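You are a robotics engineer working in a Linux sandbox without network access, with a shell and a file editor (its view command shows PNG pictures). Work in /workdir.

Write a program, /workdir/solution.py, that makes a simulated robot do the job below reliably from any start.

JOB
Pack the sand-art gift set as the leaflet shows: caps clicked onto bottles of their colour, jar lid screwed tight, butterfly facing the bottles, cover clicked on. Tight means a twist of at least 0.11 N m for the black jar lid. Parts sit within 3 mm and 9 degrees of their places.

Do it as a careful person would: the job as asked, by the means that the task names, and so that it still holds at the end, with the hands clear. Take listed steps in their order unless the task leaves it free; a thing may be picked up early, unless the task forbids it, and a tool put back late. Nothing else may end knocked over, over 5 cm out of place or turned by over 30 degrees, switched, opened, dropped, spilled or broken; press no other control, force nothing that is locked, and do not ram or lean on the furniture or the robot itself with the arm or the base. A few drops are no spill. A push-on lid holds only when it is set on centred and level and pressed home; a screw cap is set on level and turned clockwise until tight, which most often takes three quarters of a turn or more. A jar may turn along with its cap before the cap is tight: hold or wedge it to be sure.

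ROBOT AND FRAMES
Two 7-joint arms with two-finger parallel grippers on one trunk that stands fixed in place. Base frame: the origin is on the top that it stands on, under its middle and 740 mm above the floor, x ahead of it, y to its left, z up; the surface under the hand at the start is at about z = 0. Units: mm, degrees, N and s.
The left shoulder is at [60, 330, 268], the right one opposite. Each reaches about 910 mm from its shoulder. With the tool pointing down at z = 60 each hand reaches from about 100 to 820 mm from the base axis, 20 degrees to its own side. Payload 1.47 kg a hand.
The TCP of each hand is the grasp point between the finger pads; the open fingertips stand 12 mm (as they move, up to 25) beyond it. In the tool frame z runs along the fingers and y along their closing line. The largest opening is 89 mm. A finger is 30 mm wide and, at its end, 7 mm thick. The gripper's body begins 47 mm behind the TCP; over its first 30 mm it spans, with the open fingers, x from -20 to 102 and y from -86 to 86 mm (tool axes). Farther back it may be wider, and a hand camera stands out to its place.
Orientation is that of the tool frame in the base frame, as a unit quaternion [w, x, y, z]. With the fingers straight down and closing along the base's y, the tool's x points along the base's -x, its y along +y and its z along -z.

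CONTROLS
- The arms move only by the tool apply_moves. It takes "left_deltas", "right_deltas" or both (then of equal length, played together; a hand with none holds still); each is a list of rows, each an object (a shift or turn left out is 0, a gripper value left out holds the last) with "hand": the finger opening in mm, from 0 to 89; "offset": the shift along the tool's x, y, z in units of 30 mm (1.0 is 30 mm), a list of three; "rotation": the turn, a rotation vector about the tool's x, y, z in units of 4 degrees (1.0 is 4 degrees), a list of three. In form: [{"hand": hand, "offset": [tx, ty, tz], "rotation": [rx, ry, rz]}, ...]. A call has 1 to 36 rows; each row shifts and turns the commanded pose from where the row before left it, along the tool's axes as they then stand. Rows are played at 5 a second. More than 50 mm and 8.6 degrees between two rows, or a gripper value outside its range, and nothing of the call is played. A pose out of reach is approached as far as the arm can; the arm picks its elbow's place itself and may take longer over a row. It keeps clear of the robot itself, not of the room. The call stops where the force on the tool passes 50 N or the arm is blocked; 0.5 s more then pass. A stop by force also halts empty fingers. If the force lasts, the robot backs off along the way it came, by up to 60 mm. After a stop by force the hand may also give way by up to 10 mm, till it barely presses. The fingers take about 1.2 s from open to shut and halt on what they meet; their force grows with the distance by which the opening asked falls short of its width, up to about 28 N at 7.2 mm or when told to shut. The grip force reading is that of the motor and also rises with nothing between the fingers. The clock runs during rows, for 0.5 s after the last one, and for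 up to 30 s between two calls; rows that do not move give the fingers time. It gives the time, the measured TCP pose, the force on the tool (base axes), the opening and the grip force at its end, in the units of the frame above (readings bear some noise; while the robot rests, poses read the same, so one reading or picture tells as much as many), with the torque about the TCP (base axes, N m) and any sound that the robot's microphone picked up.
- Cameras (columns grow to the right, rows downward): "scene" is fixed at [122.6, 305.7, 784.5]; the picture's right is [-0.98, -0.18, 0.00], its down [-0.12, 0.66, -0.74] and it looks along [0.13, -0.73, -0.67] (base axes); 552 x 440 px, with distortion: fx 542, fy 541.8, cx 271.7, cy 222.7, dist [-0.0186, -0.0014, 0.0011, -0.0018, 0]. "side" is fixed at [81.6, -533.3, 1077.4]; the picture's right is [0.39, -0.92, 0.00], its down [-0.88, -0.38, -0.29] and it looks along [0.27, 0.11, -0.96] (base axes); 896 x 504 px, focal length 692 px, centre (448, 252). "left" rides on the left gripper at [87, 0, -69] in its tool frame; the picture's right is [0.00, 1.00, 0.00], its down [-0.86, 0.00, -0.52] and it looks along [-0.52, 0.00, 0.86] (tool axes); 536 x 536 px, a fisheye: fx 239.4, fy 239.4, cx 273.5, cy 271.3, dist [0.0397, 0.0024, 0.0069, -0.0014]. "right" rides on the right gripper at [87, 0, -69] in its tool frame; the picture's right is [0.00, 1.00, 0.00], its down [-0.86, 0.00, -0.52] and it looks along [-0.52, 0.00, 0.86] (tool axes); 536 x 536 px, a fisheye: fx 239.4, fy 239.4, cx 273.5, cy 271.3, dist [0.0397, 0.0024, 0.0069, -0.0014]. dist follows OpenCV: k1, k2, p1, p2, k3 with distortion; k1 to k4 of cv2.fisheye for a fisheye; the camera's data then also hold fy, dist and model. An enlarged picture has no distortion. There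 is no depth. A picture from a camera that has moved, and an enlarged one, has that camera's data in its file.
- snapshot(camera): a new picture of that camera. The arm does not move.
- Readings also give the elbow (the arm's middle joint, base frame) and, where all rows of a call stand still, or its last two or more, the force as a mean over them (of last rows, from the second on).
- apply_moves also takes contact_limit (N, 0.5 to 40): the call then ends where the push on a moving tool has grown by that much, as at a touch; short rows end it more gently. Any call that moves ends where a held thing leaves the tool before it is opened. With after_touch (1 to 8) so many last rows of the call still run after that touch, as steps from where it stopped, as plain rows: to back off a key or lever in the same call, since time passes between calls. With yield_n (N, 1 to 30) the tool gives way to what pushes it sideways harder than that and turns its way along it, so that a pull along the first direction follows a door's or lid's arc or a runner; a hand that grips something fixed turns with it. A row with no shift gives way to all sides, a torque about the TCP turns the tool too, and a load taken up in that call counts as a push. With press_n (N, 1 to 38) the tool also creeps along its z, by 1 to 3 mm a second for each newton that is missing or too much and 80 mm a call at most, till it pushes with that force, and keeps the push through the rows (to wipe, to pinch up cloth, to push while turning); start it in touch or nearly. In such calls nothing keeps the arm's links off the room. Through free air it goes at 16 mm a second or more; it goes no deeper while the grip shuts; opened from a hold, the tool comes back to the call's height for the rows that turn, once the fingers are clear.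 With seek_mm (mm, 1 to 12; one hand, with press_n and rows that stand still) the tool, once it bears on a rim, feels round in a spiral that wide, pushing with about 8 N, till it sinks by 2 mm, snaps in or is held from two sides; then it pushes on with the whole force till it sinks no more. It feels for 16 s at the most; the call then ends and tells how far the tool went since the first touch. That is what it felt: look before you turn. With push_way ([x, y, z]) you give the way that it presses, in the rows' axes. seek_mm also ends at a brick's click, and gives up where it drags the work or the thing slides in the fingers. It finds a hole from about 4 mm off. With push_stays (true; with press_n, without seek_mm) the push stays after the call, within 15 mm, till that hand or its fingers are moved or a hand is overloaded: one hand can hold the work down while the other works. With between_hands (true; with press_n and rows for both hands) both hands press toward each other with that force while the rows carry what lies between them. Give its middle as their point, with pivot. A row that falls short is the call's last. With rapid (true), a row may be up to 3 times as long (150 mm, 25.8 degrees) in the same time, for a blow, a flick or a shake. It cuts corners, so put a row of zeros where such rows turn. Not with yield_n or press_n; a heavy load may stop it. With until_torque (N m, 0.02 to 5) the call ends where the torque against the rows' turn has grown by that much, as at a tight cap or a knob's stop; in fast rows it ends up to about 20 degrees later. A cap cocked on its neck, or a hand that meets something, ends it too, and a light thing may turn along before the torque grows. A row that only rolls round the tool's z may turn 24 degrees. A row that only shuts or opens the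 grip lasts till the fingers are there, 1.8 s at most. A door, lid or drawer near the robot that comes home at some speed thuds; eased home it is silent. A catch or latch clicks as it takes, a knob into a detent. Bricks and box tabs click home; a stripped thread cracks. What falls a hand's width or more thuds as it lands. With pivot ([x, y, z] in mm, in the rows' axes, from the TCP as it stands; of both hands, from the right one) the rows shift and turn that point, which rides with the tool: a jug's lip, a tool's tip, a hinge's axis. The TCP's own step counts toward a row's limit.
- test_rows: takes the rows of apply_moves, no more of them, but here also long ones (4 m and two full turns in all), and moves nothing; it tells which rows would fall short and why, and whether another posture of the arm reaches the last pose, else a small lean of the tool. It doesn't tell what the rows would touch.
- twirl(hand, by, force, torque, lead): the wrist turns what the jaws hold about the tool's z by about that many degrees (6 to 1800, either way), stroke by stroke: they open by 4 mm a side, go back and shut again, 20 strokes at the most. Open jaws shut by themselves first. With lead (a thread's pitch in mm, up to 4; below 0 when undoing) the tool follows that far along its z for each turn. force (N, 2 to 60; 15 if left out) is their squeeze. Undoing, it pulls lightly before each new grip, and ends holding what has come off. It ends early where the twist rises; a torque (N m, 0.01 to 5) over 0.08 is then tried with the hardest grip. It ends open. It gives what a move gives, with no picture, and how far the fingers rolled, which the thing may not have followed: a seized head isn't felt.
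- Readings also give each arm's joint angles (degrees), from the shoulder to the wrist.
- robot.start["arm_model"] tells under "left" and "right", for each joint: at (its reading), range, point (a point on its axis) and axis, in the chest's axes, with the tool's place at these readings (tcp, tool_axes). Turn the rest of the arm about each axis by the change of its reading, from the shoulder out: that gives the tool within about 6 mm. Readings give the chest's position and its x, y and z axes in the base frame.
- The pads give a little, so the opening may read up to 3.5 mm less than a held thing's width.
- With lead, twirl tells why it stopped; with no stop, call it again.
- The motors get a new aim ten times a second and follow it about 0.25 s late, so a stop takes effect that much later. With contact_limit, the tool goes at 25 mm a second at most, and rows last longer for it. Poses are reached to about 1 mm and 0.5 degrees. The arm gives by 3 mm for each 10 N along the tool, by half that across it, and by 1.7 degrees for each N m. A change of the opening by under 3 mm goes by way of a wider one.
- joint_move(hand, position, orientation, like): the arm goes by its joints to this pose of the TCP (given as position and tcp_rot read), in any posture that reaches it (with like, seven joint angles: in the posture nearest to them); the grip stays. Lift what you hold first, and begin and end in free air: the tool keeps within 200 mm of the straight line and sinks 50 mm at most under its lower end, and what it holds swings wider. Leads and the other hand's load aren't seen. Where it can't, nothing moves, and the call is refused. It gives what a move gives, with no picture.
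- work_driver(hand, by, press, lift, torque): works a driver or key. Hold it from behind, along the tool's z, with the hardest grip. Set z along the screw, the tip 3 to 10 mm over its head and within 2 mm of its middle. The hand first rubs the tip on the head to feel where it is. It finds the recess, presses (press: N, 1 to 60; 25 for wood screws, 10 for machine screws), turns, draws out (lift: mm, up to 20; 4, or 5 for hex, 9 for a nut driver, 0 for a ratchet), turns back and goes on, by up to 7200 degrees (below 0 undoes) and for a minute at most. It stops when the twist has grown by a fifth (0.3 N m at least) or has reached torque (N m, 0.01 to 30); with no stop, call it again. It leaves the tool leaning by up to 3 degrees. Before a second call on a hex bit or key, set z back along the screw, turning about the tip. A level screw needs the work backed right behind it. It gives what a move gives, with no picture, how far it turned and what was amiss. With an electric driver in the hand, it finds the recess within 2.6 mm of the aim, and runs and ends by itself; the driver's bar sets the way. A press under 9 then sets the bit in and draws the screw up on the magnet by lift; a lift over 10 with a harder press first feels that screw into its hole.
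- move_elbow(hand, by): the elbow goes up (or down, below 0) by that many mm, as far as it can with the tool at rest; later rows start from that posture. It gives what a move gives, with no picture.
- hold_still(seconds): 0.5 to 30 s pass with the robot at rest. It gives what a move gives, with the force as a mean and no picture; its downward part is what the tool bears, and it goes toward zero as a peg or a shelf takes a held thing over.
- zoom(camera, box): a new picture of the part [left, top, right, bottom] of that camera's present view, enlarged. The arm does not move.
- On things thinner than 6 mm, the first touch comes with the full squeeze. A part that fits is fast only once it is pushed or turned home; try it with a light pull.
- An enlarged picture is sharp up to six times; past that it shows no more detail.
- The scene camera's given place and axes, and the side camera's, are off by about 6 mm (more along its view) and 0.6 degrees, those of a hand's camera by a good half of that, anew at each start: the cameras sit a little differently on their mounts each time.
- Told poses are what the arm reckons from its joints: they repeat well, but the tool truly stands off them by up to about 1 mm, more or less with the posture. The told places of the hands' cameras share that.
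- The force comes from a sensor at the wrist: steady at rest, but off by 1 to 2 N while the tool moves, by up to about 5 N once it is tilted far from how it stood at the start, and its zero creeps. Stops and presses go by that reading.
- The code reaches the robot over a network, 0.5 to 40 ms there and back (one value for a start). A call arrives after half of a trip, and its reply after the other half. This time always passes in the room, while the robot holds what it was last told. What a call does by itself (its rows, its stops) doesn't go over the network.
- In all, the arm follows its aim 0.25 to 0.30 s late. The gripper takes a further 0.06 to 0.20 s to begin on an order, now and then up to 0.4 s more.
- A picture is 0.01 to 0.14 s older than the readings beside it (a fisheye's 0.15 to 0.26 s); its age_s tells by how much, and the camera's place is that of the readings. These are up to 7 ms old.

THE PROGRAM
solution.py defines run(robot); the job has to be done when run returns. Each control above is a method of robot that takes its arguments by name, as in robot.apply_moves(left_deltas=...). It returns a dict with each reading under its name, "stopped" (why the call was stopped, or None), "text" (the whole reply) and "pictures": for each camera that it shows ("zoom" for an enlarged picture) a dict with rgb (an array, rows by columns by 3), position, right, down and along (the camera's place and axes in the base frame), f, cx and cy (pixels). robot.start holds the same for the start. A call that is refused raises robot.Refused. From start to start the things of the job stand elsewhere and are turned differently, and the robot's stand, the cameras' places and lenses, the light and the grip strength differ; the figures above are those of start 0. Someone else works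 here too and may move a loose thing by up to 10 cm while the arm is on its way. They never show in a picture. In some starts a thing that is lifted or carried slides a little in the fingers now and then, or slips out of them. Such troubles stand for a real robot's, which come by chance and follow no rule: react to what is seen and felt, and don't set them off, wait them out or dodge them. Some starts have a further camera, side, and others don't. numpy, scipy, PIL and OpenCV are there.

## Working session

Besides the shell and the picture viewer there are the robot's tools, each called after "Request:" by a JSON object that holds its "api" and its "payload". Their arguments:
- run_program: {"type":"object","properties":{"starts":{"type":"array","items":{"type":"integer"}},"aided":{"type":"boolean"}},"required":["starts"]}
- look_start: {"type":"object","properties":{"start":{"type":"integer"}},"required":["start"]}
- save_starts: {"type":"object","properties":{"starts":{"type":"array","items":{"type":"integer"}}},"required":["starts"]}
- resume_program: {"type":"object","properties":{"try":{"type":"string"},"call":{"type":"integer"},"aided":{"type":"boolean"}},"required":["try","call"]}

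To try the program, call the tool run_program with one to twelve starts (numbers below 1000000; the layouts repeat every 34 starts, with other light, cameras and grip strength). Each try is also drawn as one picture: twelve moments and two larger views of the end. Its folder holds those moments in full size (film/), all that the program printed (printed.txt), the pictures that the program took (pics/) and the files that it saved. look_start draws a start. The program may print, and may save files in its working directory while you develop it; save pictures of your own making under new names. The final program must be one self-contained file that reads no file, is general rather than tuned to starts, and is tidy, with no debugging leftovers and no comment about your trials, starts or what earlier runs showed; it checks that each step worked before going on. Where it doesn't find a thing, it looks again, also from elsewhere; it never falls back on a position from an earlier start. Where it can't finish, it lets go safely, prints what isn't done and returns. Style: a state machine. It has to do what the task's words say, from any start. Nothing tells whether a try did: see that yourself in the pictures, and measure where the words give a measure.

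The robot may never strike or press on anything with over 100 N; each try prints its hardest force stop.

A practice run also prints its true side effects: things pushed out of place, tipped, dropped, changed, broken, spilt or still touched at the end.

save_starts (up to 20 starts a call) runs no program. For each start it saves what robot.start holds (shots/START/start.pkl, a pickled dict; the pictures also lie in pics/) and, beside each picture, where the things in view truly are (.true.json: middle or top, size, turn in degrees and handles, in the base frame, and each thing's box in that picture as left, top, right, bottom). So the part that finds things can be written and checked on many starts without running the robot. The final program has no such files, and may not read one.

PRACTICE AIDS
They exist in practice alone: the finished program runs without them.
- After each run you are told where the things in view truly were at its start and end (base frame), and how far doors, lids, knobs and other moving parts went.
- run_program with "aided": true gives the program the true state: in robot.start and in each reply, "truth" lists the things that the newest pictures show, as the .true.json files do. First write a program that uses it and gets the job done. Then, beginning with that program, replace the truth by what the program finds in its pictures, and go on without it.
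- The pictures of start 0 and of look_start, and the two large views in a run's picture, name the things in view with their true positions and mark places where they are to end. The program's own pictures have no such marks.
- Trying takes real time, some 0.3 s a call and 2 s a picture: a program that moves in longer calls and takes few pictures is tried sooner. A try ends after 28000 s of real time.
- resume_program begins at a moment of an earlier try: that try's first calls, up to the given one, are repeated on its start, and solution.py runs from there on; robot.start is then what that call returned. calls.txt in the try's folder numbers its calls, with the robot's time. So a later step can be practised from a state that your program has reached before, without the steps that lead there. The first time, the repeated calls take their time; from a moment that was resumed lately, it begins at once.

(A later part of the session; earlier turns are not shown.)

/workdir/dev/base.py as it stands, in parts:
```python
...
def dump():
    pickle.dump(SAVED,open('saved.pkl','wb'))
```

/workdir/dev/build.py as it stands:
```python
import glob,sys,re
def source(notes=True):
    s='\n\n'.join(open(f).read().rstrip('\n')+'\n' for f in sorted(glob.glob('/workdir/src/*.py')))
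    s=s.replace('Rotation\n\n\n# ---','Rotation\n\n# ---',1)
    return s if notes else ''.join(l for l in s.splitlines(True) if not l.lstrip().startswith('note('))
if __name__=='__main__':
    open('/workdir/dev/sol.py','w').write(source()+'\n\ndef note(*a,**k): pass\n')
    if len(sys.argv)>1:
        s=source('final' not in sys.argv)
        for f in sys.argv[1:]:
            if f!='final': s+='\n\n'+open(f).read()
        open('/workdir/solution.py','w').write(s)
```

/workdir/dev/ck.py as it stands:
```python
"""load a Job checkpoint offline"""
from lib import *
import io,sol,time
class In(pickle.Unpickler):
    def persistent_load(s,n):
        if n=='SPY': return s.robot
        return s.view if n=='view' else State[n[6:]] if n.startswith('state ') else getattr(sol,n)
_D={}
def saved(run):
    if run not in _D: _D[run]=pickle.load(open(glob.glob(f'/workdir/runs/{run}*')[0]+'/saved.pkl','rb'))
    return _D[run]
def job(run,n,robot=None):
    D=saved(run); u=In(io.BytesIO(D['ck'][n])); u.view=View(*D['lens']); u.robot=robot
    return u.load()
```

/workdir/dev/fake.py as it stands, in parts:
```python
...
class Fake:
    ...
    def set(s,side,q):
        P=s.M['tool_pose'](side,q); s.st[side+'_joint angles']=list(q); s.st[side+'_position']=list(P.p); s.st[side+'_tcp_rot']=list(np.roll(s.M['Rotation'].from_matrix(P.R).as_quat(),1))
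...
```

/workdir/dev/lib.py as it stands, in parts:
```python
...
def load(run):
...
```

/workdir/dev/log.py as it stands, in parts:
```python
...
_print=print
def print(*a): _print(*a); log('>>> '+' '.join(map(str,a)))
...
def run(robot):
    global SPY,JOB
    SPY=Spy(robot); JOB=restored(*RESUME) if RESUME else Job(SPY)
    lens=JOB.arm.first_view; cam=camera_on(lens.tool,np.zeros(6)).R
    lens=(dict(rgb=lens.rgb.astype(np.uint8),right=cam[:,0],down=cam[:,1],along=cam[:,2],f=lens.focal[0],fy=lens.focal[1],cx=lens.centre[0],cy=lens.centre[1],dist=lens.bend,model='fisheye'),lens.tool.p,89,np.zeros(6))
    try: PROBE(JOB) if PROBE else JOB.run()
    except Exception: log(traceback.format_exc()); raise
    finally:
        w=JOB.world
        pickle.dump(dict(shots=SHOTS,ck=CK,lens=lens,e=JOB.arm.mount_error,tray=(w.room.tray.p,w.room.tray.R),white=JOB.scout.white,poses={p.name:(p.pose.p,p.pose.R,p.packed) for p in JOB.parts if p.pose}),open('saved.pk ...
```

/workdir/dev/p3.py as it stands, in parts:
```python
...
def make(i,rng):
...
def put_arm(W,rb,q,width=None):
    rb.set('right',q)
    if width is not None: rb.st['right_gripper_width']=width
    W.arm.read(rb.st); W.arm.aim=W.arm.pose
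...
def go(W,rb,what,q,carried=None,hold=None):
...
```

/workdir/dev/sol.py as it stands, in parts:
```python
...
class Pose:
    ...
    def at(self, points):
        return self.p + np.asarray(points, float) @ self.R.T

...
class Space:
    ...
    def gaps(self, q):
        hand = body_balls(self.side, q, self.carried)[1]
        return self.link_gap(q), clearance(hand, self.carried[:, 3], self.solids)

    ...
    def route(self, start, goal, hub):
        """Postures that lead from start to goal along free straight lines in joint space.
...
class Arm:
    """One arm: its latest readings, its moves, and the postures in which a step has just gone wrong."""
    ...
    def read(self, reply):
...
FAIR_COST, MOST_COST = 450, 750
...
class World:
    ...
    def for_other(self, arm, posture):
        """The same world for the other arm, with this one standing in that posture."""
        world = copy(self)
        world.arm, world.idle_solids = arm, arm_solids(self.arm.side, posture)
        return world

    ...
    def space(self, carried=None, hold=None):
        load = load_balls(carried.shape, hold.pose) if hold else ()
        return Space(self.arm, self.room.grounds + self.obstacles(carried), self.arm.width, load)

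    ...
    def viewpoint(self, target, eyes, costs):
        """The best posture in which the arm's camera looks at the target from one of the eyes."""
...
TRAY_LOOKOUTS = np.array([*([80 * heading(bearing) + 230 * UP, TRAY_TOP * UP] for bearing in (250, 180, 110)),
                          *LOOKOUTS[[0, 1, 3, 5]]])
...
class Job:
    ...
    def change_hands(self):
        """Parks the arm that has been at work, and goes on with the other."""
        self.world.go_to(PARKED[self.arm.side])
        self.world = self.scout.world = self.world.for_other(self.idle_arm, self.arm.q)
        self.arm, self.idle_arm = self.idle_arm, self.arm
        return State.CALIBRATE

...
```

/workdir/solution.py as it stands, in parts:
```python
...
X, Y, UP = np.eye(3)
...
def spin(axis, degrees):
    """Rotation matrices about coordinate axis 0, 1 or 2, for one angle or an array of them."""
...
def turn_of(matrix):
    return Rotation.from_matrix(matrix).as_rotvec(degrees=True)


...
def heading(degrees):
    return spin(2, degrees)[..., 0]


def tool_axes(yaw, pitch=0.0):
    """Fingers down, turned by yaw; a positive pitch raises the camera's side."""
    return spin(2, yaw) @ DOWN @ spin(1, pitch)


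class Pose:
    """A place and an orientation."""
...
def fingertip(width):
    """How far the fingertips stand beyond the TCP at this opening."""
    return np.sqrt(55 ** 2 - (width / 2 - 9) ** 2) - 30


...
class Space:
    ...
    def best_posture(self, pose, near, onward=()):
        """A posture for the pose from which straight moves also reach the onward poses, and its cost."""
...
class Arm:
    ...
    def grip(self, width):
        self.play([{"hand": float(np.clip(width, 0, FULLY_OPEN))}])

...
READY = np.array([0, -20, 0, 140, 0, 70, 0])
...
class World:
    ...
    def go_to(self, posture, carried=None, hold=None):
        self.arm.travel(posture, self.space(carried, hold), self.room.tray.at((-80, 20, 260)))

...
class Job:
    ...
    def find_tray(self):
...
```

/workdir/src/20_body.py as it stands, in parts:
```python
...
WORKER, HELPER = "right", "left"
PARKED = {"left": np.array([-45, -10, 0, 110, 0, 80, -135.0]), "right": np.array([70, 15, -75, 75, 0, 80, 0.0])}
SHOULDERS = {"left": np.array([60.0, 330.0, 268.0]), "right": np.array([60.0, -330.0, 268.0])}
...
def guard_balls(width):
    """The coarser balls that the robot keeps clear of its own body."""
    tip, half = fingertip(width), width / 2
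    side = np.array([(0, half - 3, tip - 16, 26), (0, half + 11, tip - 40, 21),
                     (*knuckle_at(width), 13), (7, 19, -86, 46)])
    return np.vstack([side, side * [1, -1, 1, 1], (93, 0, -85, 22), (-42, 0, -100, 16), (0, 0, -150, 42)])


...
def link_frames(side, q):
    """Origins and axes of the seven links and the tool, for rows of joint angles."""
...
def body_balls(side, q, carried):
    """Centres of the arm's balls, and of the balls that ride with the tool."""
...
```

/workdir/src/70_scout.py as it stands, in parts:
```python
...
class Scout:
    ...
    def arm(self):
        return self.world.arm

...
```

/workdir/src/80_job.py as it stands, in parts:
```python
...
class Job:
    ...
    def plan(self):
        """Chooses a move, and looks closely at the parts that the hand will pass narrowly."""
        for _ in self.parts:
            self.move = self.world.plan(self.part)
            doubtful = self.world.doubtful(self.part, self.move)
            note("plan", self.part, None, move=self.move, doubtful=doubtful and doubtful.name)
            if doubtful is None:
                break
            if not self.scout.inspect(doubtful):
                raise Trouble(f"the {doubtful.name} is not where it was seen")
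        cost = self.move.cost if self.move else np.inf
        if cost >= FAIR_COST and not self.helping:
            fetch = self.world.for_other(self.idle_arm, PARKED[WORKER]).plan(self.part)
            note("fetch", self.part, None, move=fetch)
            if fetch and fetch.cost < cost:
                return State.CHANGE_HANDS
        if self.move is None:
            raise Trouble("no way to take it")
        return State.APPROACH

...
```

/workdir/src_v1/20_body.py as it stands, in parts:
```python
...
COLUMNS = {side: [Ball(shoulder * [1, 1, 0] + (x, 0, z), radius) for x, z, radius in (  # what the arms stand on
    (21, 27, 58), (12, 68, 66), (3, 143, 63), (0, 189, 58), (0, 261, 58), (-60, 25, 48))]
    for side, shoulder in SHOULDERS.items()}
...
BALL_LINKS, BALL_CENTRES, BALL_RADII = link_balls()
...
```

```bash
cd /workdir && python3 - <<'E'
def rep(f,a,b):
    s=open(f).read(); assert s.count(a)==1,(f,a,s.count(a)); open(f,'w').write(s.replace(a,b))
rep('src/20_body.py','[70, 15, -75, 75, 0, 80, 0.0]','[70, 12, -72, 78, 0, 105, 0.0]')
rep('src/80_job.py','if cost >= FAIR_COST and not self.helping:','if cost + 100 * self.troubles >= FAIR_COST and not self.helping:')
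rep('src/80_job.py','''        """Chooses a move, and looks closely at the parts that the hand will pass narrowly."""
''','''        """Chooses a move, and looks closely at the parts that the hand will pass narrowly.

        Where the move is poor, or has been troublesome, the helper takes over if it has a better one.
        """
''')
E
python3 dev/build.py dev/log.py && cd dev && cat > t41.py <<'E'
from p3 import *
o=link_frames('right',PARKED['right'])[0][0].round(); print(o[[2,4,7]].tolist())
for i in (14,3,0,24):
    rng=np.random.default_rng(i); W,rb=make(i,rng); W.unknown=[]; L=Arm(rb,'left'); R=W.arm
    put_arm(W,rb,np.array([10,-10,0,130,0,70,-100.]),0); print(i,'gaps',W.space().gaps(PARKED['right'])); go(W,rb,'park',PARKED['right']); print(np.round(R.trail))
    H=W.for_other(L,PARKED['right'])
    for eye,target in TRAY_LOOKOUTS:
        shifts = np.array(list(product((0, 40), (0, 40), (0, 30)))); tray=H.room.tray; t=time.time()
        try:
            q=H.viewpoint(tray.at(target), tray.at(eye + shifts), np.linalg.norm(shifts, axis=1)); r=H.space().route(L.q,q,tray.at((-80,20,260))); rb.set('left',q); L.read(rb.st); print('   ',q.round(),len(r),round(time.time()-t,1))
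        except NoWay as e: print('   ',e,round(time.time()-t,1))
    print('   park',len(H.space().route(L.q,PARKED['left'],tray.at((-80,20,260)))))
E
time python3 t41.py
```

```text
[[81.0, -273.0, 555.0], [462.0, -259.0, 675.0], [507.0, -311.0, 425.0]]
14 gaps (array([40.]), array([45.]))
[[  10.  -10.    0.  130.    0.   70. -100.]
 [  70.   12.  -72.   78.    0.  105.    0.]]
    [ 44.  33.  25.  84. -21.  70. -26.] 2 0.0
    [ 41.  25.  22.  98. -16.  51. -90.] 1 0.0
    [  29.   31.   28.   94.    3.   51. -150.] 1 0.0
    [ 35.  21.  22.  90.   3.  65. -86.] 1 0.0
    [  27.  -10.   11.  124.   10.   67. -106.] 1 0.0
    [ 55. -14.  20. 136.  17.  44.   6.] 1 0.0
    [ 66.  43.   6.  62.  -2.  56. -10.] 2 0.0
   park 2
3 gaps (array([40.]), array([45.]))
[[  10.  -10.    0.  130.    0.   70. -100.]
 [  70.   12.  -72.   78.    0.  105.    0.]]
    [ 41.  28.  20.  90. -18.  66. -34.] 1 0.0
    [ 33.  22.  22. 102. -14.  49. -98.] 1 0.0
    [  23.   26.   21.  101.   16.   48. -150.] 1 0.0
    [ 30.  20.  20.  91.   5.  66. -94.] 1 0.0
    [  24.   -8.    6.  121.    9.   69. -114.] 1 0.0
    [ 49. -21.  17. 141.  21.  47.  -6.] 1 0.0
    [65. 35.  3. 75. -6. 51. 10.] 1 0.0
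   park 2
0 gaps (array([40.]), array([45.]))
[[  10.  -10.    0.  130.    0.   70. -100.]
 [  70.   12.  -72.   78.    0.  105.    0.]]
    no place to look from 0.0
    [ 63.  46.   6.  71. -22.  43. -22.] 2 0.2
    [ 70.  54.   5.  57. -28.  51. 110.] 1 0.0
    [ 65.  46.   7.  55. -16.  61.  14.] 1 0.0
    [ 47.  15.   6.  96.   5.  63. -70.] 2 0.3
    [ 54.  30.  20.  85.  11.  54. -34.] 1 0.0
    no place to look from 0.0
   park 2
24 gaps (array([40.]), array([45.]))
[[  10.  -10.    0.  130.    0.   70. -100.]
 [  70.   12.  -72.   78.    0.  105.    0.]]
    [ 69.  42.  -1.  69. -18.  70.  14.] 3 0.1
    [ 55.  29.   4.  93.  -6.  44. -78.] 1 0.0
    [  33.   34.   17.   91.   20.   44. -130.] 1 0.0
    [ 35.  20.  24.  95.  -4.  51. -42.] 3 0.2
    [  15.    3.   25.  110.    6.   68. -102.] 1 0.0
    [ 37.   3.  26. 120.  25.  50. -50.] 1 0.0
    [ 63.  49.  10.  58. -11.  49.  14.] 1 0.0
   park 3
real	0m3.026s
user	0m3.188s
sys	0m0.040s
```

Request:
{"api": "run_program", "payload": {"starts": [388,422], "aided": true}}

```text
start 388: the program ran to its end; ended at 1307 s after 977 calls; force stops 0; side effects: none; picture: runs/046_start388/film.png
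truly, at the start (base frame, mm): red sand bottle middle [358.0, -390.0, 39.0], turned 83.0 degrees; yellow sand bottle middle [398.0, -449.0, 39.0], turned 12.0 degrees; green sand bottle middle [124.0, -516.0, 27.0], turned 108.0 degrees; blue sand bottle middle [124.0, -460.0, 14.0], turned -93.0 degrees; pink sand bottle middle [263.0, -376.0, 39.0], turned 175.0 degrees; glitter jar middle [213.0, -310.0, 33.0], turned 136.0 degrees; orange funnel middle [148.0, -133.0, 22.0], turned -137.0 degrees; stick tube middle [263.0, 104.0, 46.0], turned -9.0 degrees; teal brush middle [221.0, -225.0, 47.0], turned -90.0 degrees; butterfly card pack middle [221.0, 45.0, 51.0], turned -90.0 degrees; red nozzle cap middle [399.0, -385.0, 25.0], turned 7.0 degrees; yellow nozzle cap middle [205.0, -117.0, 25.0], turned 96.0 degrees; green nozzle cap middle [247.0, -177.0, 25.0], turned 38.0 degrees; blue nozzle cap middle [140.0, -274.0, 13.0], turned -70.0 degrees; pink nozzle cap middle [398.0, -524.0, 25.0], turned 8.0 degrees; black jar lid middle [281.0, -500.0, 18.0], turned -90.0 degrees
truly, at the end (base frame, mm): red sand bottle middle [387.0, -138.0, 45.0], turned 99.0 degrees; yellow sand bottle middle [387.0, -175.0, 45.0], turned 91.0 degrees; green sand bottle middle [387.0, -213.0, 45.0], turned 19.0 degrees; blue sand bottle middle [387.0, -251.0, 45.0], turned -161.0 degrees; pink sand bottle middle [387.0, -288.0, 45.0], turned -107.0 degrees; glitter jar middle [213.0, -310.0, 33.0], turned 136.0 degrees; orange funnel middle [148.0, -133.0, 22.0], turned -137.0 degrees; stick tube middle [263.0, 104.0, 46.0], turned -9.0 degrees; teal brush middle [221.0, -225.0, 47.0], turned -90.0 degrees; butterfly card pack middle [221.0, 45.0, 51.0], turned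 -90.0 degrees; red nozzle cap middle [387.0, -138.0, 75.0], turned 105.0 degrees; yellow nozzle cap middle [387.0, -175.0, 75.0], turned 62.0 degrees; green nozzle cap middle [387.0, -213.0, 75.0], turned 27.0 degrees; blue nozzle cap middle [140.0, -274.0, 13.0], turned -70.0 degrees; pink nozzle cap middle [398.0, -524.0, 25.0], turned 8.0 degrees; black jar lid middle [281.0, -500.0, 18.0], turned -90.0 degrees
APPROACH, blue cap: the arm does not get there
APPROACH, blue cap: the arm does not get there
APPROACH, blue cap: the arm does not get there
APPROACH, blue cap: the arm does not get there
APPROACH, blue cap: the arm does not get there
APPROACH, blue cap: the arm does not get there
APPROACH, blue cap: the arm does not get there
APPROACH, blue cap: the arm does not get there
Not done: blue cap, pink cap, jar, lid, funnel, tube, brush, card, cover

start 422: the program ran to its end; ended at 1351 s after 992 calls; force stops 0; side effects: none; picture: runs/046_start422/film.png
truly, at the start (base frame, mm): red sand bottle middle [358.0, -390.0, 39.0], turned 83.0 degrees; yellow sand bottle middle [398.0, -449.0, 39.0], turned 12.0 degrees; green sand bottle middle [124.0, -516.0, 27.0], turned 108.0 degrees; blue sand bottle middle [124.0, -460.0, 14.0], turned -93.0 degrees; pink sand bottle middle [263.0, -376.0, 39.0], turned 175.0 degrees; glitter jar middle [213.0, -310.0, 33.0], turned 136.0 degrees; orange funnel middle [148.0, -133.0, 22.0], turned -137.0 degrees; stick tube middle [263.0, 104.0, 46.0], turned -9.0 degrees; teal brush middle [221.0, -225.0, 47.0], turned -90.0 degrees; butterfly card pack middle [221.0, 45.0, 51.0], turned -90.0 degrees; red nozzle cap middle [399.0, -385.0, 25.0], turned 7.0 degrees; yellow nozzle cap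 middle [205.0, -117.0, 25.0], turned 96.0 degrees; green nozzle cap middle [247.0, -177.0, 25.0], turned 38.0 degrees; blue nozzle cap middle [140.0, -274.0, 13.0], turned -70.0 degrees; pink nozzle cap middle [398.0, -524.0, 25.0], turned 8.0 degrees; black jar lid middle [281.0, -500.0, 18.0], turned -90.0 degrees
truly, at the end (base frame, mm): red sand bottle middle [385.0, -137.0, 45.0], turned 135.0 degrees; yellow sand bottle middle [386.0, -174.0, 45.0], turned 114.0 degrees; green sand bottle middle [386.0, -213.0, 45.0], turned 25.0 degrees; blue sand bottle middle [386.0, -251.0, 45.0], turned -161.0 degrees; pink sand bottle middle [386.0, -289.0, 45.0], turned -106.0 degrees; glitter jar middle [213.0, -310.0, 33.0], turned 136.0 degrees; orange funnel middle [148.0, -133.0, 22.0], turned -137.0 degrees; stick tube middle [263.0, 104.0, 46.0], turned -9.0 degrees; teal brush middle [221.0, -225.0, 47.0], turned -90.0 degrees; butterfly card pack middle [221.0, 45.0, 51.0], turned -90.0 degrees; red nozzle cap middle [385.0, -137.0, 75.0], turned 92.0 degrees; yellow nozzle cap middle [386.0, -174.0, 75.0], turned 90.0 degrees; green nozzle cap middle [386.0, -213.0, 75.0], turned -8.0 degrees; blue nozzle cap middle [140.0, -274.0, 13.0], turned -70.0 degrees; pink nozzle cap middle [398.0, -524.0, 25.0], turned 8.0 degrees; black jar lid middle [281.0, -500.0, 18.0], turned -90.0 degrees
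APPROACH, blue cap: the arm does not get there
TAKE, blue cap: the fingers did not get down to it
TAKE, blue cap: the fingers did not get down to it
APPROACH, blue cap: the arm does not get there
TAKE, blue cap: the fingers did not get down to it
TAKE, blue cap: the fingers did not get down to it
APPROACH, blue cap: the arm does not get there
APPROACH, blue cap: the arm does not get there
Not done: blue cap, pink cap, jar, lid, funnel, tube, brush, card, cover
```

```bash
cd /workdir && cp dev/final_v1.py solution.py; uptime; ps aux --sort=-%cpu | head -4 | cut -c1-150; L=runs/046_start388/log.txt; n=$(grep -n "PLAN blue cap" $L | head -1 | cut -d: -f1); sed -n "$n,+45p" $L | cut -c1-330; grep -c refused $L; tail -3 $L | cut -c1-200
```

```text
 06:09:04 up 20:23,  0 users,  load average: 0.01, 0.14, 0.21
USER       PID %CPU %MEM    VSZ   RSS TTY      STAT START   TIME COMMAND
root      9029  0.5  0.0      0     0 ?        I    Dec23   2:08 [kdamond.0]
root         1  0.3  0.3  67064 14616 ?        S<Ll Dec23   4:37 /process_api --firecracker-init --addr 0.0.0.0:2024 --max-ws-buffer-size 32768 --bloc
[393 p82 t487 cpu56] PLAN blue cap
  plan move=c635 h143 w6 p10 t10/10 r460/7 lift40/40 open16 stage0[ -60. -195.   12.] doubtful=None
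  fetch move=c306 h143 w6 p10 t10/10 r77/45 lift40/40 open16 stage0[ -90. -180.   12.]
[393 p82 t487 cpu66] CHANGE_HANDS blue cap
[397 p82 t504 cpu66] CALIBRATE blue cap
  calibrated [ 366.83 -212.23    0.1 ] [0.   0.   0.08] share=0.62 error=[-2.6  -1.38  0.59 -0.29  0.    0.18]
[422 p90 t532 cpu67] PLAN blue cap
  plan move=c306 h143 w6 p10 t10/10 r77/45 lift40/40 open16 stage0[ -90. -180.   12.] doubtful=None
[422 p90 t532 cpu69] APPROACH blue cap
    !! joint_move refused: it found no way there; nothing moved
    !! joint_move refused: it found no way there; nothing moved
    !! joint_move refused: it found no way there; nothing moved
    !! joint_move refused: it found no way there; nothing moved
    !! joint_move refused: it found no way there; nothing moved
    !! joint_move refused: it found no way there; nothing moved
    !! joint_move refused: it found no way there; nothing moved
>>> APPROACH, blue cap: the arm does not get there
[427 p90 t541 cpu69] RECOVER blue cap
[428 p90 t542 cpu69] CHANGE_HANDS blue cap
[432 p90 t552 cpu69] CALIBRATE blue cap
[433 p90 t553 cpu69] SURVEY blue cap
    blue cap [-226.  -62.   14.] err[-0.1 -0.   1.1] tilt 7/0
    pink cap [  32. -310.   26.] err[0.  1.5 1.2] tilt 6/0
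    jar [-153.  -97.   33.] err[-0.4  0.9  0.5] tilt 0/0
    lid [ -85. -287.   18.] err[0.  1.  0.5] tilt 180/0
    funnel [-218.   79.   22.] err[-0.7  0.3  0.3] tilt 0/0
    tube [-104.  318.   46.] err[-1.   1.8  0.5] tilt 0/0
    brush [-146.  -12.   47.] err[-0.9  0.5  0.5] tilt 0/0
    card [-146.  258.   51.] err[-0.9  1.1  0. ] tilt 0/0
    cover [  5. 246. 106.]
[454 p97 t575 cpu80] CHOOSE blue cap
[454 p97 t575 cpu80] INSPECT blue cap
  inspect err[-0.2  0.6  0.3] tilt 0/0 edges=0.92 paint=0.84
  settled err[-0.2  0.5  0. ] tilt 0/0 
[461 p99 t598 cpu82] PLAN blue cap
  plan move=c639 h151 w6 p10 t10/10 r459/7 lift40/40 open16 stage0[ -60. -195.   12.] doubtful=None
  fetch move=c362 h151 w6 p10 t10/10 r130/45 lift40/40 open16 stage0[ -90. -180.   12.]
[461 p99 t598 cpu88] CHANGE_HANDS blue cap
[464 p99 t609 cpu88] CALIBRATE blue cap
  calibrated [ 366.78 -212.23    0.12] [0.  0.  0.1] share=0.60 error=[-2.57 -1.24  0.56 -0.24  0.02  0.18]
[489 p107 t638 cpu89] PLAN blue cap
  plan move=c362 h151 w6 p10 t10/10 r130/45 lift40/40 open16 stage0[ -90. -180.   12.] doubtful=None
[489 p107 t638 cpu91] APPROACH blue cap
    !! joint_move refused: it found no way there; nothing moved
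    !! joint_move refused: it found no way there; nothing moved
    !! joint_move refused: it found no way there; nothing moved
64
>>> APPROACH, blue cap: the arm does not get there
[910 p209 t1302 cpu254] FINISH blue cap
>>> Not done: blue cap, pink cap, jar, lid, funnel, tube, brush, card, cover
```

```bash
cd /workdir && L=runs/046_start422/log.txt; n=$(grep -n "PLAN blue cap" $L | head -1 | cut -d: -f1); sed -n "$n,\$p" $L | grep -E "plan|fetch|>>>|calibrated|refit|TAKE|CHANGE|refused" | cut -c1-260 | uniq | head -70
```

```text
  plan move=c635 h143 w6 p10 t10/10 r460/7 lift40/40 open12 stage0[ -60. -195.   12.] doubtful=None
  fetch move=c304 h143 w6 p10 t10/10 r76/45 lift40/40 open12 stage0[ -90. -180.   12.]
[397 p82 t495 cpu68] CHANGE_HANDS blue cap
  calibrated [ 366.12 -212.75    0.23] [0.   0.   0.13] share=0.71 error=[ 1.84 -2.12  0.42  0.17 -0.04  0.1 ]
  plan move=c304 h143 w6 p10 t10/10 r76/45 lift40/40 open12 stage0[ -90. -180.   12.] doubtful=None
    !! joint_move refused: it found no way there; nothing moved
>>> APPROACH, blue cap: the arm does not get there
[431 p90 t551 cpu72] CHANGE_HANDS blue cap
  plan move=c634 h143 w6 p10 t10/10 r459/7 lift40/40 open16 stage0[ -60. -195.   12.] doubtful=None
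  fetch move=c358 h151 w6 p10 t10/10 r127/45 lift40/40 open16 stage0[ -90. -180.   12.]
[464 p99 t606 cpu91] CHANGE_HANDS blue cap
  calibrated [ 366.29 -212.77    0.44] [0.   0.   0.07] share=0.70 error=[ 1.96 -2.02  0.21  0.11 -0.13  0.13]
  plan move=c358 h151 w6 p10 t10/10 r127/45 lift40/40 open16 stage0[ -90. -180.   12.] doubtful=brush
  plan move=c358 h151 w6 p10 t10/10 r127/45 lift40/40 open16 stage0[ -90. -180.   12.] doubtful=None
  refit err[-0.2 -0.1 -0. ] tilt 0/0 edges=0.98 paint=0.82 shift=[-0.34 -0.29  0.01]
[505 p111 t664 cpu97] TAKE blue cap
>>> TAKE, blue cap: the fingers did not get down to it
[509 p111 t667 cpu97] CHANGE_HANDS blue cap
  plan move=c635 h143 w6 p10 t10/10 r459/7 lift40/40 open16 stage0[ -60. -195.   12.] doubtful=None
  fetch move=c378 h151 w6 p10 t10/10 r146/45 lift40/40 open16 stage0[ -90. -180.   12.]
[546 p120 t723 cpu115] CHANGE_HANDS blue cap
  calibrated [ 366.14 -212.74    0.32] [0.   0.   0.06] share=0.71 error=[ 2.19 -2.12  0.37  0.13 -0.14  0.11]
  plan move=c378 h151 w6 p10 t10/10 r146/45 lift40/40 open16 stage0[ -90. -180.   12.] doubtful=brush
  plan move=c378 h151 w6 p10 t10/10 r146/45 lift40/40 open16 stage0[ -90. -180.   12.] doubtful=None
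    !! joint_move refused: it found no way there; nothing moved
  refit err[ 0.2  0.1 -0.1] tilt 0/0 edges=0.97 paint=0.82 shift=[ 0.23 -0.18 -0.  ]
[591 p132 t785 cpu121] TAKE blue cap
>>> TAKE, blue cap: the fingers did not get down to it
[595 p132 t788 cpu121] CHANGE_HANDS blue cap
  plan move=c635 h143 w6 p10 t10/10 r462/7 lift40/40 open16 stage0[ -60. -195.   12.] doubtful=None
  fetch move=c465 h143 w6 p10 t10/10 r239/45 lift40/40 open16 stage0[ -90. -180.   12.]
[629 p141 t838 cpu144] CHANGE_HANDS blue cap
  calibrated [ 366.13 -212.69    0.55] [0.   0.   0.09] share=0.70 error=[ 2.21 -1.99  0.25  0.11 -0.14  0.09]
  plan move=c465 h143 w6 p10 t10/10 r239/45 lift40/40 open16 stage0[ -90. -180.   12.] doubtful=None
    !! joint_move refused: it found no way there; nothing moved
>>> APPROACH, blue cap: the arm does not get there
[666 p149 t896 cpu150] CHANGE_HANDS blue cap
  plan move=c638 h151 w6 p10 t10/10 r458/7 lift40/40 open16 stage0[ -60. -195.   12.] doubtful=None
  fetch move=c407 h135 w6 p10 t10/10 r191/45 lift40/40 open12 stage0[ -90. -180.   12.]
[698 p158 t948 cpu172] CHANGE_HANDS blue cap
  calibrated [ 366.1  -212.68    0.25] [0.   0.   0.08] share=0.70 error=[ 2.17 -2.23  0.54  0.1  -0.12  0.12]
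  plan move=c407 h135 w6 p10 t10/10 r191/45 lift40/40 open12 stage0[ -90. -180.   12.] doubtful=None
  refit err[ 0.7  0.1 -0. ] tilt 0/0 edges=0.95 paint=0.91 shift=[ 0.58 -0.18  0.  ]
[732 p167 t1004 cpu179] TAKE blue cap
>>> TAKE, blue cap: the fingers did not get down to it
[736 p167 t1007 cpu179] CHANGE_HANDS blue cap
  plan move=c632 h143 w6 p10 t10/10 r456/6 lift40/40 open16 stage0[ -45. -195.   12.] doubtful=brush
  plan move=c632 h143 w6 p10 t10/10 r456/6 lift40/40 open16 stage0[ -45. -195.   12.] doubtful=None
  fetch move=c463 h143 w6 p10 t10/10 r234/45 lift40/40 open16 stage0[ -90. -180.   12.]
[779 p178 t1079 cpu209] CHANGE_HANDS blue cap
  calibrated [ 366.16 -212.59    0.2 ] [0.   0.   0.13] share=0.70 error=[ 2.16 -2.14  0.48  0.14 -0.1   0.06]
  plan move=c463 h143 w6 p10 t10/10 r234/45 lift40/40 open16 stage0[ -90. -180.   12.] doubtful=None
  refit err[-0.1 -0.2 -0. ] tilt 0/0 edges=0.98 paint=0.81 shift=[-0.12 -0.29 -0.  ]
[812 p187 t1134 cpu215] TAKE blue cap
>>> TAKE, blue cap: the fingers did not get down to it
[816 p187 t1137 cpu215] CHANGE_HANDS blue cap
  plan move=c635 h143 w6 p10 t10/10 r460/7 lift40/40 open16 stage0[ -60. -195.   12.] doubtful=None
  fetch move=c429 h143 w6 p10 t10/10 r197/45 lift40/40 open12 stage0[ -90. -180.   12.]
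[853 p196 t1188 cpu238] CHANGE_HANDS blue cap
  calibrated [ 366.25 -212.74    0.31] [0.   0.   0.08] share=0.70 error=[ 1.89 -1.85  0.4   0.17 -0.09  0.13]
  plan move=c429 h143 w6 p10 t10/10 r197/45 lift40/40 open12 stage0[ -90. -180.   12.] doubtful=None
    !! joint_move refused: it found no way there; nothing moved
>>> APPROACH, blue cap: the arm does not get there
[886 p204 t1242 cpu244] CHANGE_HANDS blue cap
  plan move=c630 h143 w6 p10 t10/10 r455/7 lift40/40 open12 stage0[ -60. -195.   12.] doubtful=None
  fetch move=c468 h143 w6 p10 t10/10 r240/45 lift40/40 open16 stage0[ -90. -180.   12.]
[917 p213 t1293 cpu267] CHANGE_HANDS blue cap
  calibrated [ 366.13 -212.65    0.25] [0.   0.   0.08] share=0.70 error=[ 1.82 -1.83  0.52  0.18 -0.06  0.14]
  plan move=c468 h143 w6 p10 t10/10 r240/45 lift40/40 open16 stage0[ -90. -180.   12.] doubtful=None
    !! joint_move refused: it found no way there; nothing moved
```

```bash
cd /workdir/dev && cat > t42.py <<'E'
from ck import *
import re
for run in ('046_start422','046_start388'):
    txt=open(glob.glob(f'/workdir/runs/{run}*')[0]+'/log.txt').read()
    for n in map(int,re.findall(r'\[(\d+) [^\]]*\] RECOVER',txt)):
        J=job(run,n); a=J.arm; R=J.idle_arm
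        def gaps(q,w):
            g=guard_balls(w); arm,hand=body_balls('left',q,g); other=body_balls('right',R.q,g)[0][0]
            C=np.array([c.pose.p for c in COLUMNS]); CR=np.array([c.radius for c in COLUMNS])
            def d(A,ra,B,rb):
                m=np.linalg.norm(A[:,None]-B,axis=2)-ra[:,None]-rb; i,j=np.unravel_index(m.argmin(),m.shape); return f'{m.min():.0f}({i},{j})'
            return 'hand-col '+d(hand[0],g[:,3],C,CR)+' hand-arm '+d(hand[0],g[:,3],other,BALL_RADII)+' arm-col '+d(arm[0][3:],BALL_RADII[3:],C[6:],CR[6:])+' arm-arm '+d(arm[0],BALL_RADII,other,BALL_RADII)
        t=J.move.take
        print(n,a.pose.p.round(),a.q.round(),gaps(a.q,a.width),'| goal',t.tool.p.round(),t.posture.round(),gaps(t.posture,a.width), 'out of reach' in a.text, re.findall(r'[^\n]*(?:reach|short|itself|clear)[^\n]*',a.text))
print(R.q, BALL_LINKS)
E
python3 t42.py
```

```text
430 [ 159. -270.   91.] [ 62.  32.  19. 102.  -6.  40. 132.] hand-col 12(4,7) hand-arm 46(10,0) arm-col 39(35,4) arm-arm 45(38,0) | goal [ 146. -263.   41.] [ 61.  32.  21. 104.  -6.  39. 142.] hand-col 6(4,7) hand-arm 44(10,0) arm-col 36(35,4) arm-arm 42(38,0) False []
508 [ 150. -270.   78.] [81. 34. -3. 96. 15. 49. 94.] hand-col 4(0,7) hand-arm 46(10,0) arm-col 38(35,4) arm-arm 44(38,0) | goal [ 151. -269.   42.] [80. 34. -2. 96. 14. 49. 94.] hand-col 6(0,7) hand-arm 46(10,0) arm-col 38(35,4) arm-arm 44(38,0) True ["left hand out of reach, approached as far as the arm can: row 1 (row 1: the arm would meet the robot's body; short by 4.0 mm and 0.0 degrees)"]
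594 [ 151. -269.   78.] [ 44.  43.  42.  95. -23.  51. 116.] hand-col 6(0,7) hand-arm 47(10,0) arm-col 39(35,4) arm-arm 45(38,0) | goal [ 151. -269.   42.] [ 42.  44.  46.  95. -26.  52. 118.] hand-col 6(0,7) hand-arm 46(10,0) arm-col 38(35,4) arm-arm 44(38,0) True ["left hand out of reach, approached as far as the arm can: row 1 (row 1: the arm would meet the robot's body; short by 3.0 mm and 0.0 degrees)"]
665 [ 152. -264.   80.] [ 34.  47.  56. 100. -43.  49. 163.] hand-col 8(4,7) hand-arm 45(10,0) arm-col 37(35,4) arm-arm 43(38,0) | goal [ 146. -263.   41.] [ 29.  52.  63. 101. -51.  52. 170.] hand-col 5(4,7) hand-arm 44(10,0) arm-col 36(35,4) arm-arm 42(38,0) False []
735 [ 142. -262.   77.] [  38.   42.   51.  104.  -42.   44. -170.] hand-col 3(4,7) hand-arm 39(10,0) arm-col 30(35,4) arm-arm 36(35,7) | goal [ 142. -262.   39.] [  38.   41.   50.  105.  -41.   43. -170.] hand-col 3(4,7) hand-arm 38(10,0) arm-col 29(35,4) arm-arm 35(35,7) True ["left hand out of reach, approached as far as the arm can: row 1 (row 1: the arm would meet the robot's body; short by 4.0 mm and 0.0 degrees)"]
815 [ 152. -270.   78.] [ 95.  37. -20.  94.  28.  53.  82.] hand-col 6(0,7) hand-arm 48(10,0) arm-col 39(35,4) arm-arm 46(38,0) | goal [ 151. -270.   41.] [ 96.  37. -22.  94.  29.  53.  82.] hand-col 5(0,7) hand-arm 46(10,0) arm-col 38(35,4) arm-arm 44(38,0) True ["left hand out of reach, approached as far as the arm can: row 1 (row 1: the arm would meet the robot's body; short by 4.0 mm and 0.0 degrees)"]
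885 [ 174. -289.   93.] [62. 41. 20. 84. -5. 57. 67.] hand-col 16(0,7) hand-arm 51(10,0) arm-col 45(35,4) arm-arm 50(38,0) | goal [ 152. -275.   41.] [61. 41. 23. 87. -6. 57. 78.] hand-col 3(0,7) hand-arm 40(10,0) arm-col 32(35,4) arm-arm 38(38,0) False []
427 [ 159. -270.   91.] [ 61.  32.  21. 101.  -6.  41. 128.] hand-col 13(4,7) hand-arm 48(9,0) arm-col 42(35,4) arm-arm 48(38,0) | goal [ 147. -264.   41.] [ 60.  32.  22. 103.  -7.  40. 138.] hand-col 6(4,7) hand-arm 45(10,0) arm-col 37(35,4) arm-arm 43(38,0) False []
491 [ 175. -250.  118.] [ 79.  26.  -3. 102.  13.  47. 117.] hand-col 43(4,7) hand-arm 56(9,0) arm-col 67(35,4) arm-arm 69(36,7) | goal [ 148. -264.   42.] [ 84.  31.  -5. 102.  15.  42. 118.] hand-col 6(4,7) hand-arm 45(10,0) arm-col 38(35,4) arm-arm 44(38,0) False []
564 [ 151. -265.   81.] [ 42.  40.  44. 102. -29.  44. 151.] hand-col 8(4,7) hand-arm 46(10,0) arm-col 38(35,4) arm-arm 44(38,0) | goal [ 146. -264.   41.] [ 36.  44.  52. 102. -37.  46. 158.] hand-col 5(4,7) hand-arm 45(10,0) arm-col 37(35,4) arm-arm 43(38,0) False []
633 [ 155. -265.   93.] [ 90.  30. -13. 102.  20.  42. 114.] hand-col 12(4,7) hand-arm 46(9,0) arm-col 42(35,4) arm-arm 47(38,0) | goal [ 146. -263.   41.] [ 95.  31. -17. 103.  23.  42. 122.] hand-col 5(4,7) hand-arm 44(10,0) arm-col 36(35,4) arm-arm 43(38,0) False []
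704 [ 174. -288.   95.] [63. 39. 18. 87. -3. 54. 74.] hand-col 16(0,7) hand-arm 52(10,0) arm-col 46(35,4) arm-arm 51(38,0) | goal [ 152. -273.   42.] [62. 38. 20. 90. -3. 54. 86.] hand-col 3(0,7) hand-arm 43(10,0) arm-col 35(35,4) arm-arm 41(38,0) False []
775 [ 153. -262.  117.] [ 29.  49.  65.  98. -46.  58. 160.] hand-col 19(4,7) hand-arm 32(9,0) arm-col 38(35,4) arm-arm 37(35,7) | goal [ 146. -263.   41.] [ 26.  58.  69. 100. -57.  57. 170.] hand-col 5(4,7) hand-arm 44(10,0) arm-col 36(35,4) arm-arm 43(38,0) False []
842 [ 168. -260.   91.] [  30.   48.   60.  100.  -49.   54. -162.] hand-col 19(6,8) hand-arm 50(10,0) arm-col 43(35,4) arm-arm 43(35,7) | goal [ 143. -262.   41.] [  29.   52.   64.  103.  -55.   52. -170.] hand-col 2(4,7) hand-arm 40(10,0) arm-col 31(35,4) arm-arm 38(38,0) False []
[ 67.8  10.6 -68.3  78.   -1.6 105.    1.3] [1 1 1 1 1 1 1 1 1 1 1 2 2 2 2 2 2 3 3 3 3 3 3 3 3 3 4 4 4 4 4 5 5 5 5 5 5 5 5]
```

```bash
cd /workdir && cat > dev/probe_col.py <<'E'
def PROBE(job):
    job.find_tray(); job.change_hands(); job.change_hands()
    arm=job.arm; arm.grip(16)
    sp=job.world.space(); q,_=sp.best_posture(Pose((230,-220,220),tool_axes(35,0)),READY); job.world.go_to(q)
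    out=[]
    def rows(poses):
        cur=arm.pose; r=[]
        for g in poses:
            r.append({"offset":((g.p-cur.p)@cur.R/30).tolist(),"rotation":(turn_of(cur.R.T@g.R)/4).tolist()}); cur=g
        return r
    tip=fingertip(16)
    for lean in (30,60):
        for az in (35,0,70,110,-35):
            for z in (15,28,40,52,64,76,95):
                d=heading(az); R=tool_axes(az,0)@spin(1,lean)
                if R[:,2]@d>0: R=tool_axes(az,0)@spin(1,-lean)
                def at(r): return Pose(np.array([60,-330,z])+r*d-R[:,2]*(tip-16),R)
                P=[at(170)+60*UP,at(170),at(80)]
                try: t=job.robot.test_rows(left_deltas=rows(P))['text']
                except Exception as e: t='ERR '+str(e)
                out.append((lean,az,z,t))
    pickle.dump(out,open('probe.pkl','wb')); _print(out[0][3][-700:])
E
python3 dev/build.py dev/log.py dev/probe_col.py; sed -i 's/white=JOB.scout.white/white=JOB.scout.white/' solution.py
```

```text
(no output)
```

Request:
{"api": "run_program", "payload": {"starts": [456], "aided": true}}

```text
start 456: the program ran to its end; ended at 19 s after 80 calls; force stops 0; side effects: none; picture: runs/047_start456/film.png
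truly, at the start (base frame, mm): red sand bottle middle [358.0, -390.0, 39.0], turned 83.0 degrees; yellow sand bottle middle [398.0, -449.0, 39.0], turned 12.0 degrees; green sand bottle middle [124.0, -516.0, 27.0], turned 108.0 degrees; blue sand bottle middle [124.0, -460.0, 14.0], turned -93.0 degrees; pink sand bottle middle [263.0, -376.0, 39.0], turned 175.0 degrees; glitter jar middle [213.0, -310.0, 33.0], turned 136.0 degrees; orange funnel middle [148.0, -133.0, 22.0], turned -137.0 degrees; stick tube middle [263.0, 104.0, 46.0], turned -9.0 degrees; teal brush middle [221.0, -225.0, 47.0], turned -90.0 degrees; butterfly card pack middle [221.0, 45.0, 51.0], turned -90.0 degrees; red nozzle cap middle [399.0, -385.0, 25.0], turned 7.0 degrees; yellow nozzle cap middle [205.0, -117.0, 25.0], turned 96.0 degrees; green nozzle cap middle [247.0, -177.0, 25.0], turned 38.0 degrees; blue nozzle cap middle [140.0, -274.0, 13.0], turned -70.0 degrees; pink nozzle cap middle [398.0, -524.0, 25.0], turned 8.0 degrees; black jar lid middle [281.0, -500.0, 18.0], turned -90.0 degrees
truly, at the end (base frame, mm): red sand bottle middle [358.0, -390.0, 39.0], turned 83.0 degrees; yellow sand bottle middle [398.0, -449.0, 39.0], turned 12.0 degrees; green sand bottle middle [124.0, -516.0, 27.0], turned 108.0 degrees; blue sand bottle middle [124.0, -460.0, 14.0], turned -93.0 degrees; pink sand bottle middle [263.0, -376.0, 39.0], turned 175.0 degrees; glitter jar middle [213.0, -310.0, 33.0], turned 136.0 degrees; orange funnel middle [148.0, -133.0, 22.0], turned -137.0 degrees; stick tube middle [263.0, 104.0, 46.0], turned -9.0 degrees; teal brush middle [221.0, -225.0, 47.0], turned -90.0 degrees; butterfly card pack middle [221.0, 45.0, 51.0], turned -90.0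 degrees; red nozzle cap middle [399.0, -385.0, 25.0], turned 7.0 degrees; yellow nozzle cap middle [205.0, -117.0, 25.0], turned 96.0 degrees; green nozzle cap middle [247.0, -177.0, 25.0], turned 38.0 degrees; blue nozzle cap middle [140.0, -274.0, 13.0], turned -70.0 degrees; pink nozzle cap middle [398.0, -524.0, 25.0], turned 8.0 degrees; black jar lid middle [281.0, -500.0, 18.0], turned -90.0 degrees
left hand would fall short: row 3 (row 3: the arm would meet the robot's body; short by 37.0 mm and 0.0 degrees; no clear posture reaches the last pose from here)
```

```bash
cd /workdir && cp dev/final_v1.py solution.py; python3 - <<'E'
import pickle,glob,re
o=pickle.load(open(glob.glob('/workdir/runs/047*')[0]+'/probe.pkl','rb'))
last=None
for lean,az,z,t in o:
    m=re.findall(r'row (\d+): ([^;]*); short by ([\d.]+) mm',t)
    if (lean,az)!=last: print('\n',lean,az,end=': '); last=(lean,az)
    print(f'z{z}:',','.join((f'{80+float(c):.0f}' if a=='3' else f'r{a}:{c}')+('' if 'body' in b else '*') for a,b,c in m) or t[-60:],end='  ')
E
```

```text
 30 35: z15: 117  z28: 117  z40: 117  z52: 117  z64: 117*  z76: 117*  z95: 115*  
 30 0: z15: 121  z28: 121  z40: r1:4.0*  z52: r1:6.0*  z64: r1:6.0*  z76: r1:7.0*  z95: r1:9.0*  
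 30 70: z15: 110  z28: 110  z40: 114*  z52: 117*  z64: 117*  z76: 117*  z95: 115*  
 30 110: z15: r1:216.0*  z28: r1:207.0*  z40: r1:200.0*  z52: r1:191.0*  z64: r1:181.0*  z76: r1:172.0*  z95: r1:8.0  
 30 -35: z15: r1:191.0*  z28: r1:183.0*  z40: r1:173.0*  z52: r1:162.0*  z64: r1:148.0*  z76: r1:118.0*  z95: r1:117.0*  
 60 35: z15: every row is in reach  z28: 102  z40: 104  z52: 104  z64: 104  z76: 104  z95: 97  
 60 0: z15: r1:36.0*  z28: r1:35.0*  z40: r1:33.0*  z52: r1:32.0*  z64: r1:31.0*  z76: r1:30.0*  z95: r1:29.0*  
 60 70: z15: every row is in reach  z28: 94  z40: 95  z52: 95  z64: 95  z76: 96  z95: 88  
 60 110: z15: r1:59.0  z28: r1:57.0  z40: r1:54.0  z52: r1:52.0  z64: r1:49.0  z76: r1:53.0  z95: r1:48.0  
 60 -35: z15: r1:154.0*  z28: r1:150.0*  z40: r1:147.0*  z52: r1:145.0*  z64: r1:143.0*  z76: r1:141.0*  z95: r1:139.0*  
```

```bash
cd /workdir; ls; cmp solution.py dev/final_v1.py && echo same; wc -l solution.py; ls runs | tail -30
```

```text
dev
pics
runs
shots
solution.py
src
src_v1
start0
view
same
2100 solution.py
041_start283
041_start284
041_start285
041_start286
041_start299
041_start300
041_start304
042_start309
042_start315
042_start317
042_start318
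042_start320
042_start321
043_start1000
043_start1001
043_start1002
043_start1003
043_start1004
043_start1005
043_start1006
043_start1007
043_start1008
043_start1009
043_start1010
043_start1011
044_start1010
045_start354
046_start388
046_start422
047_start456
```

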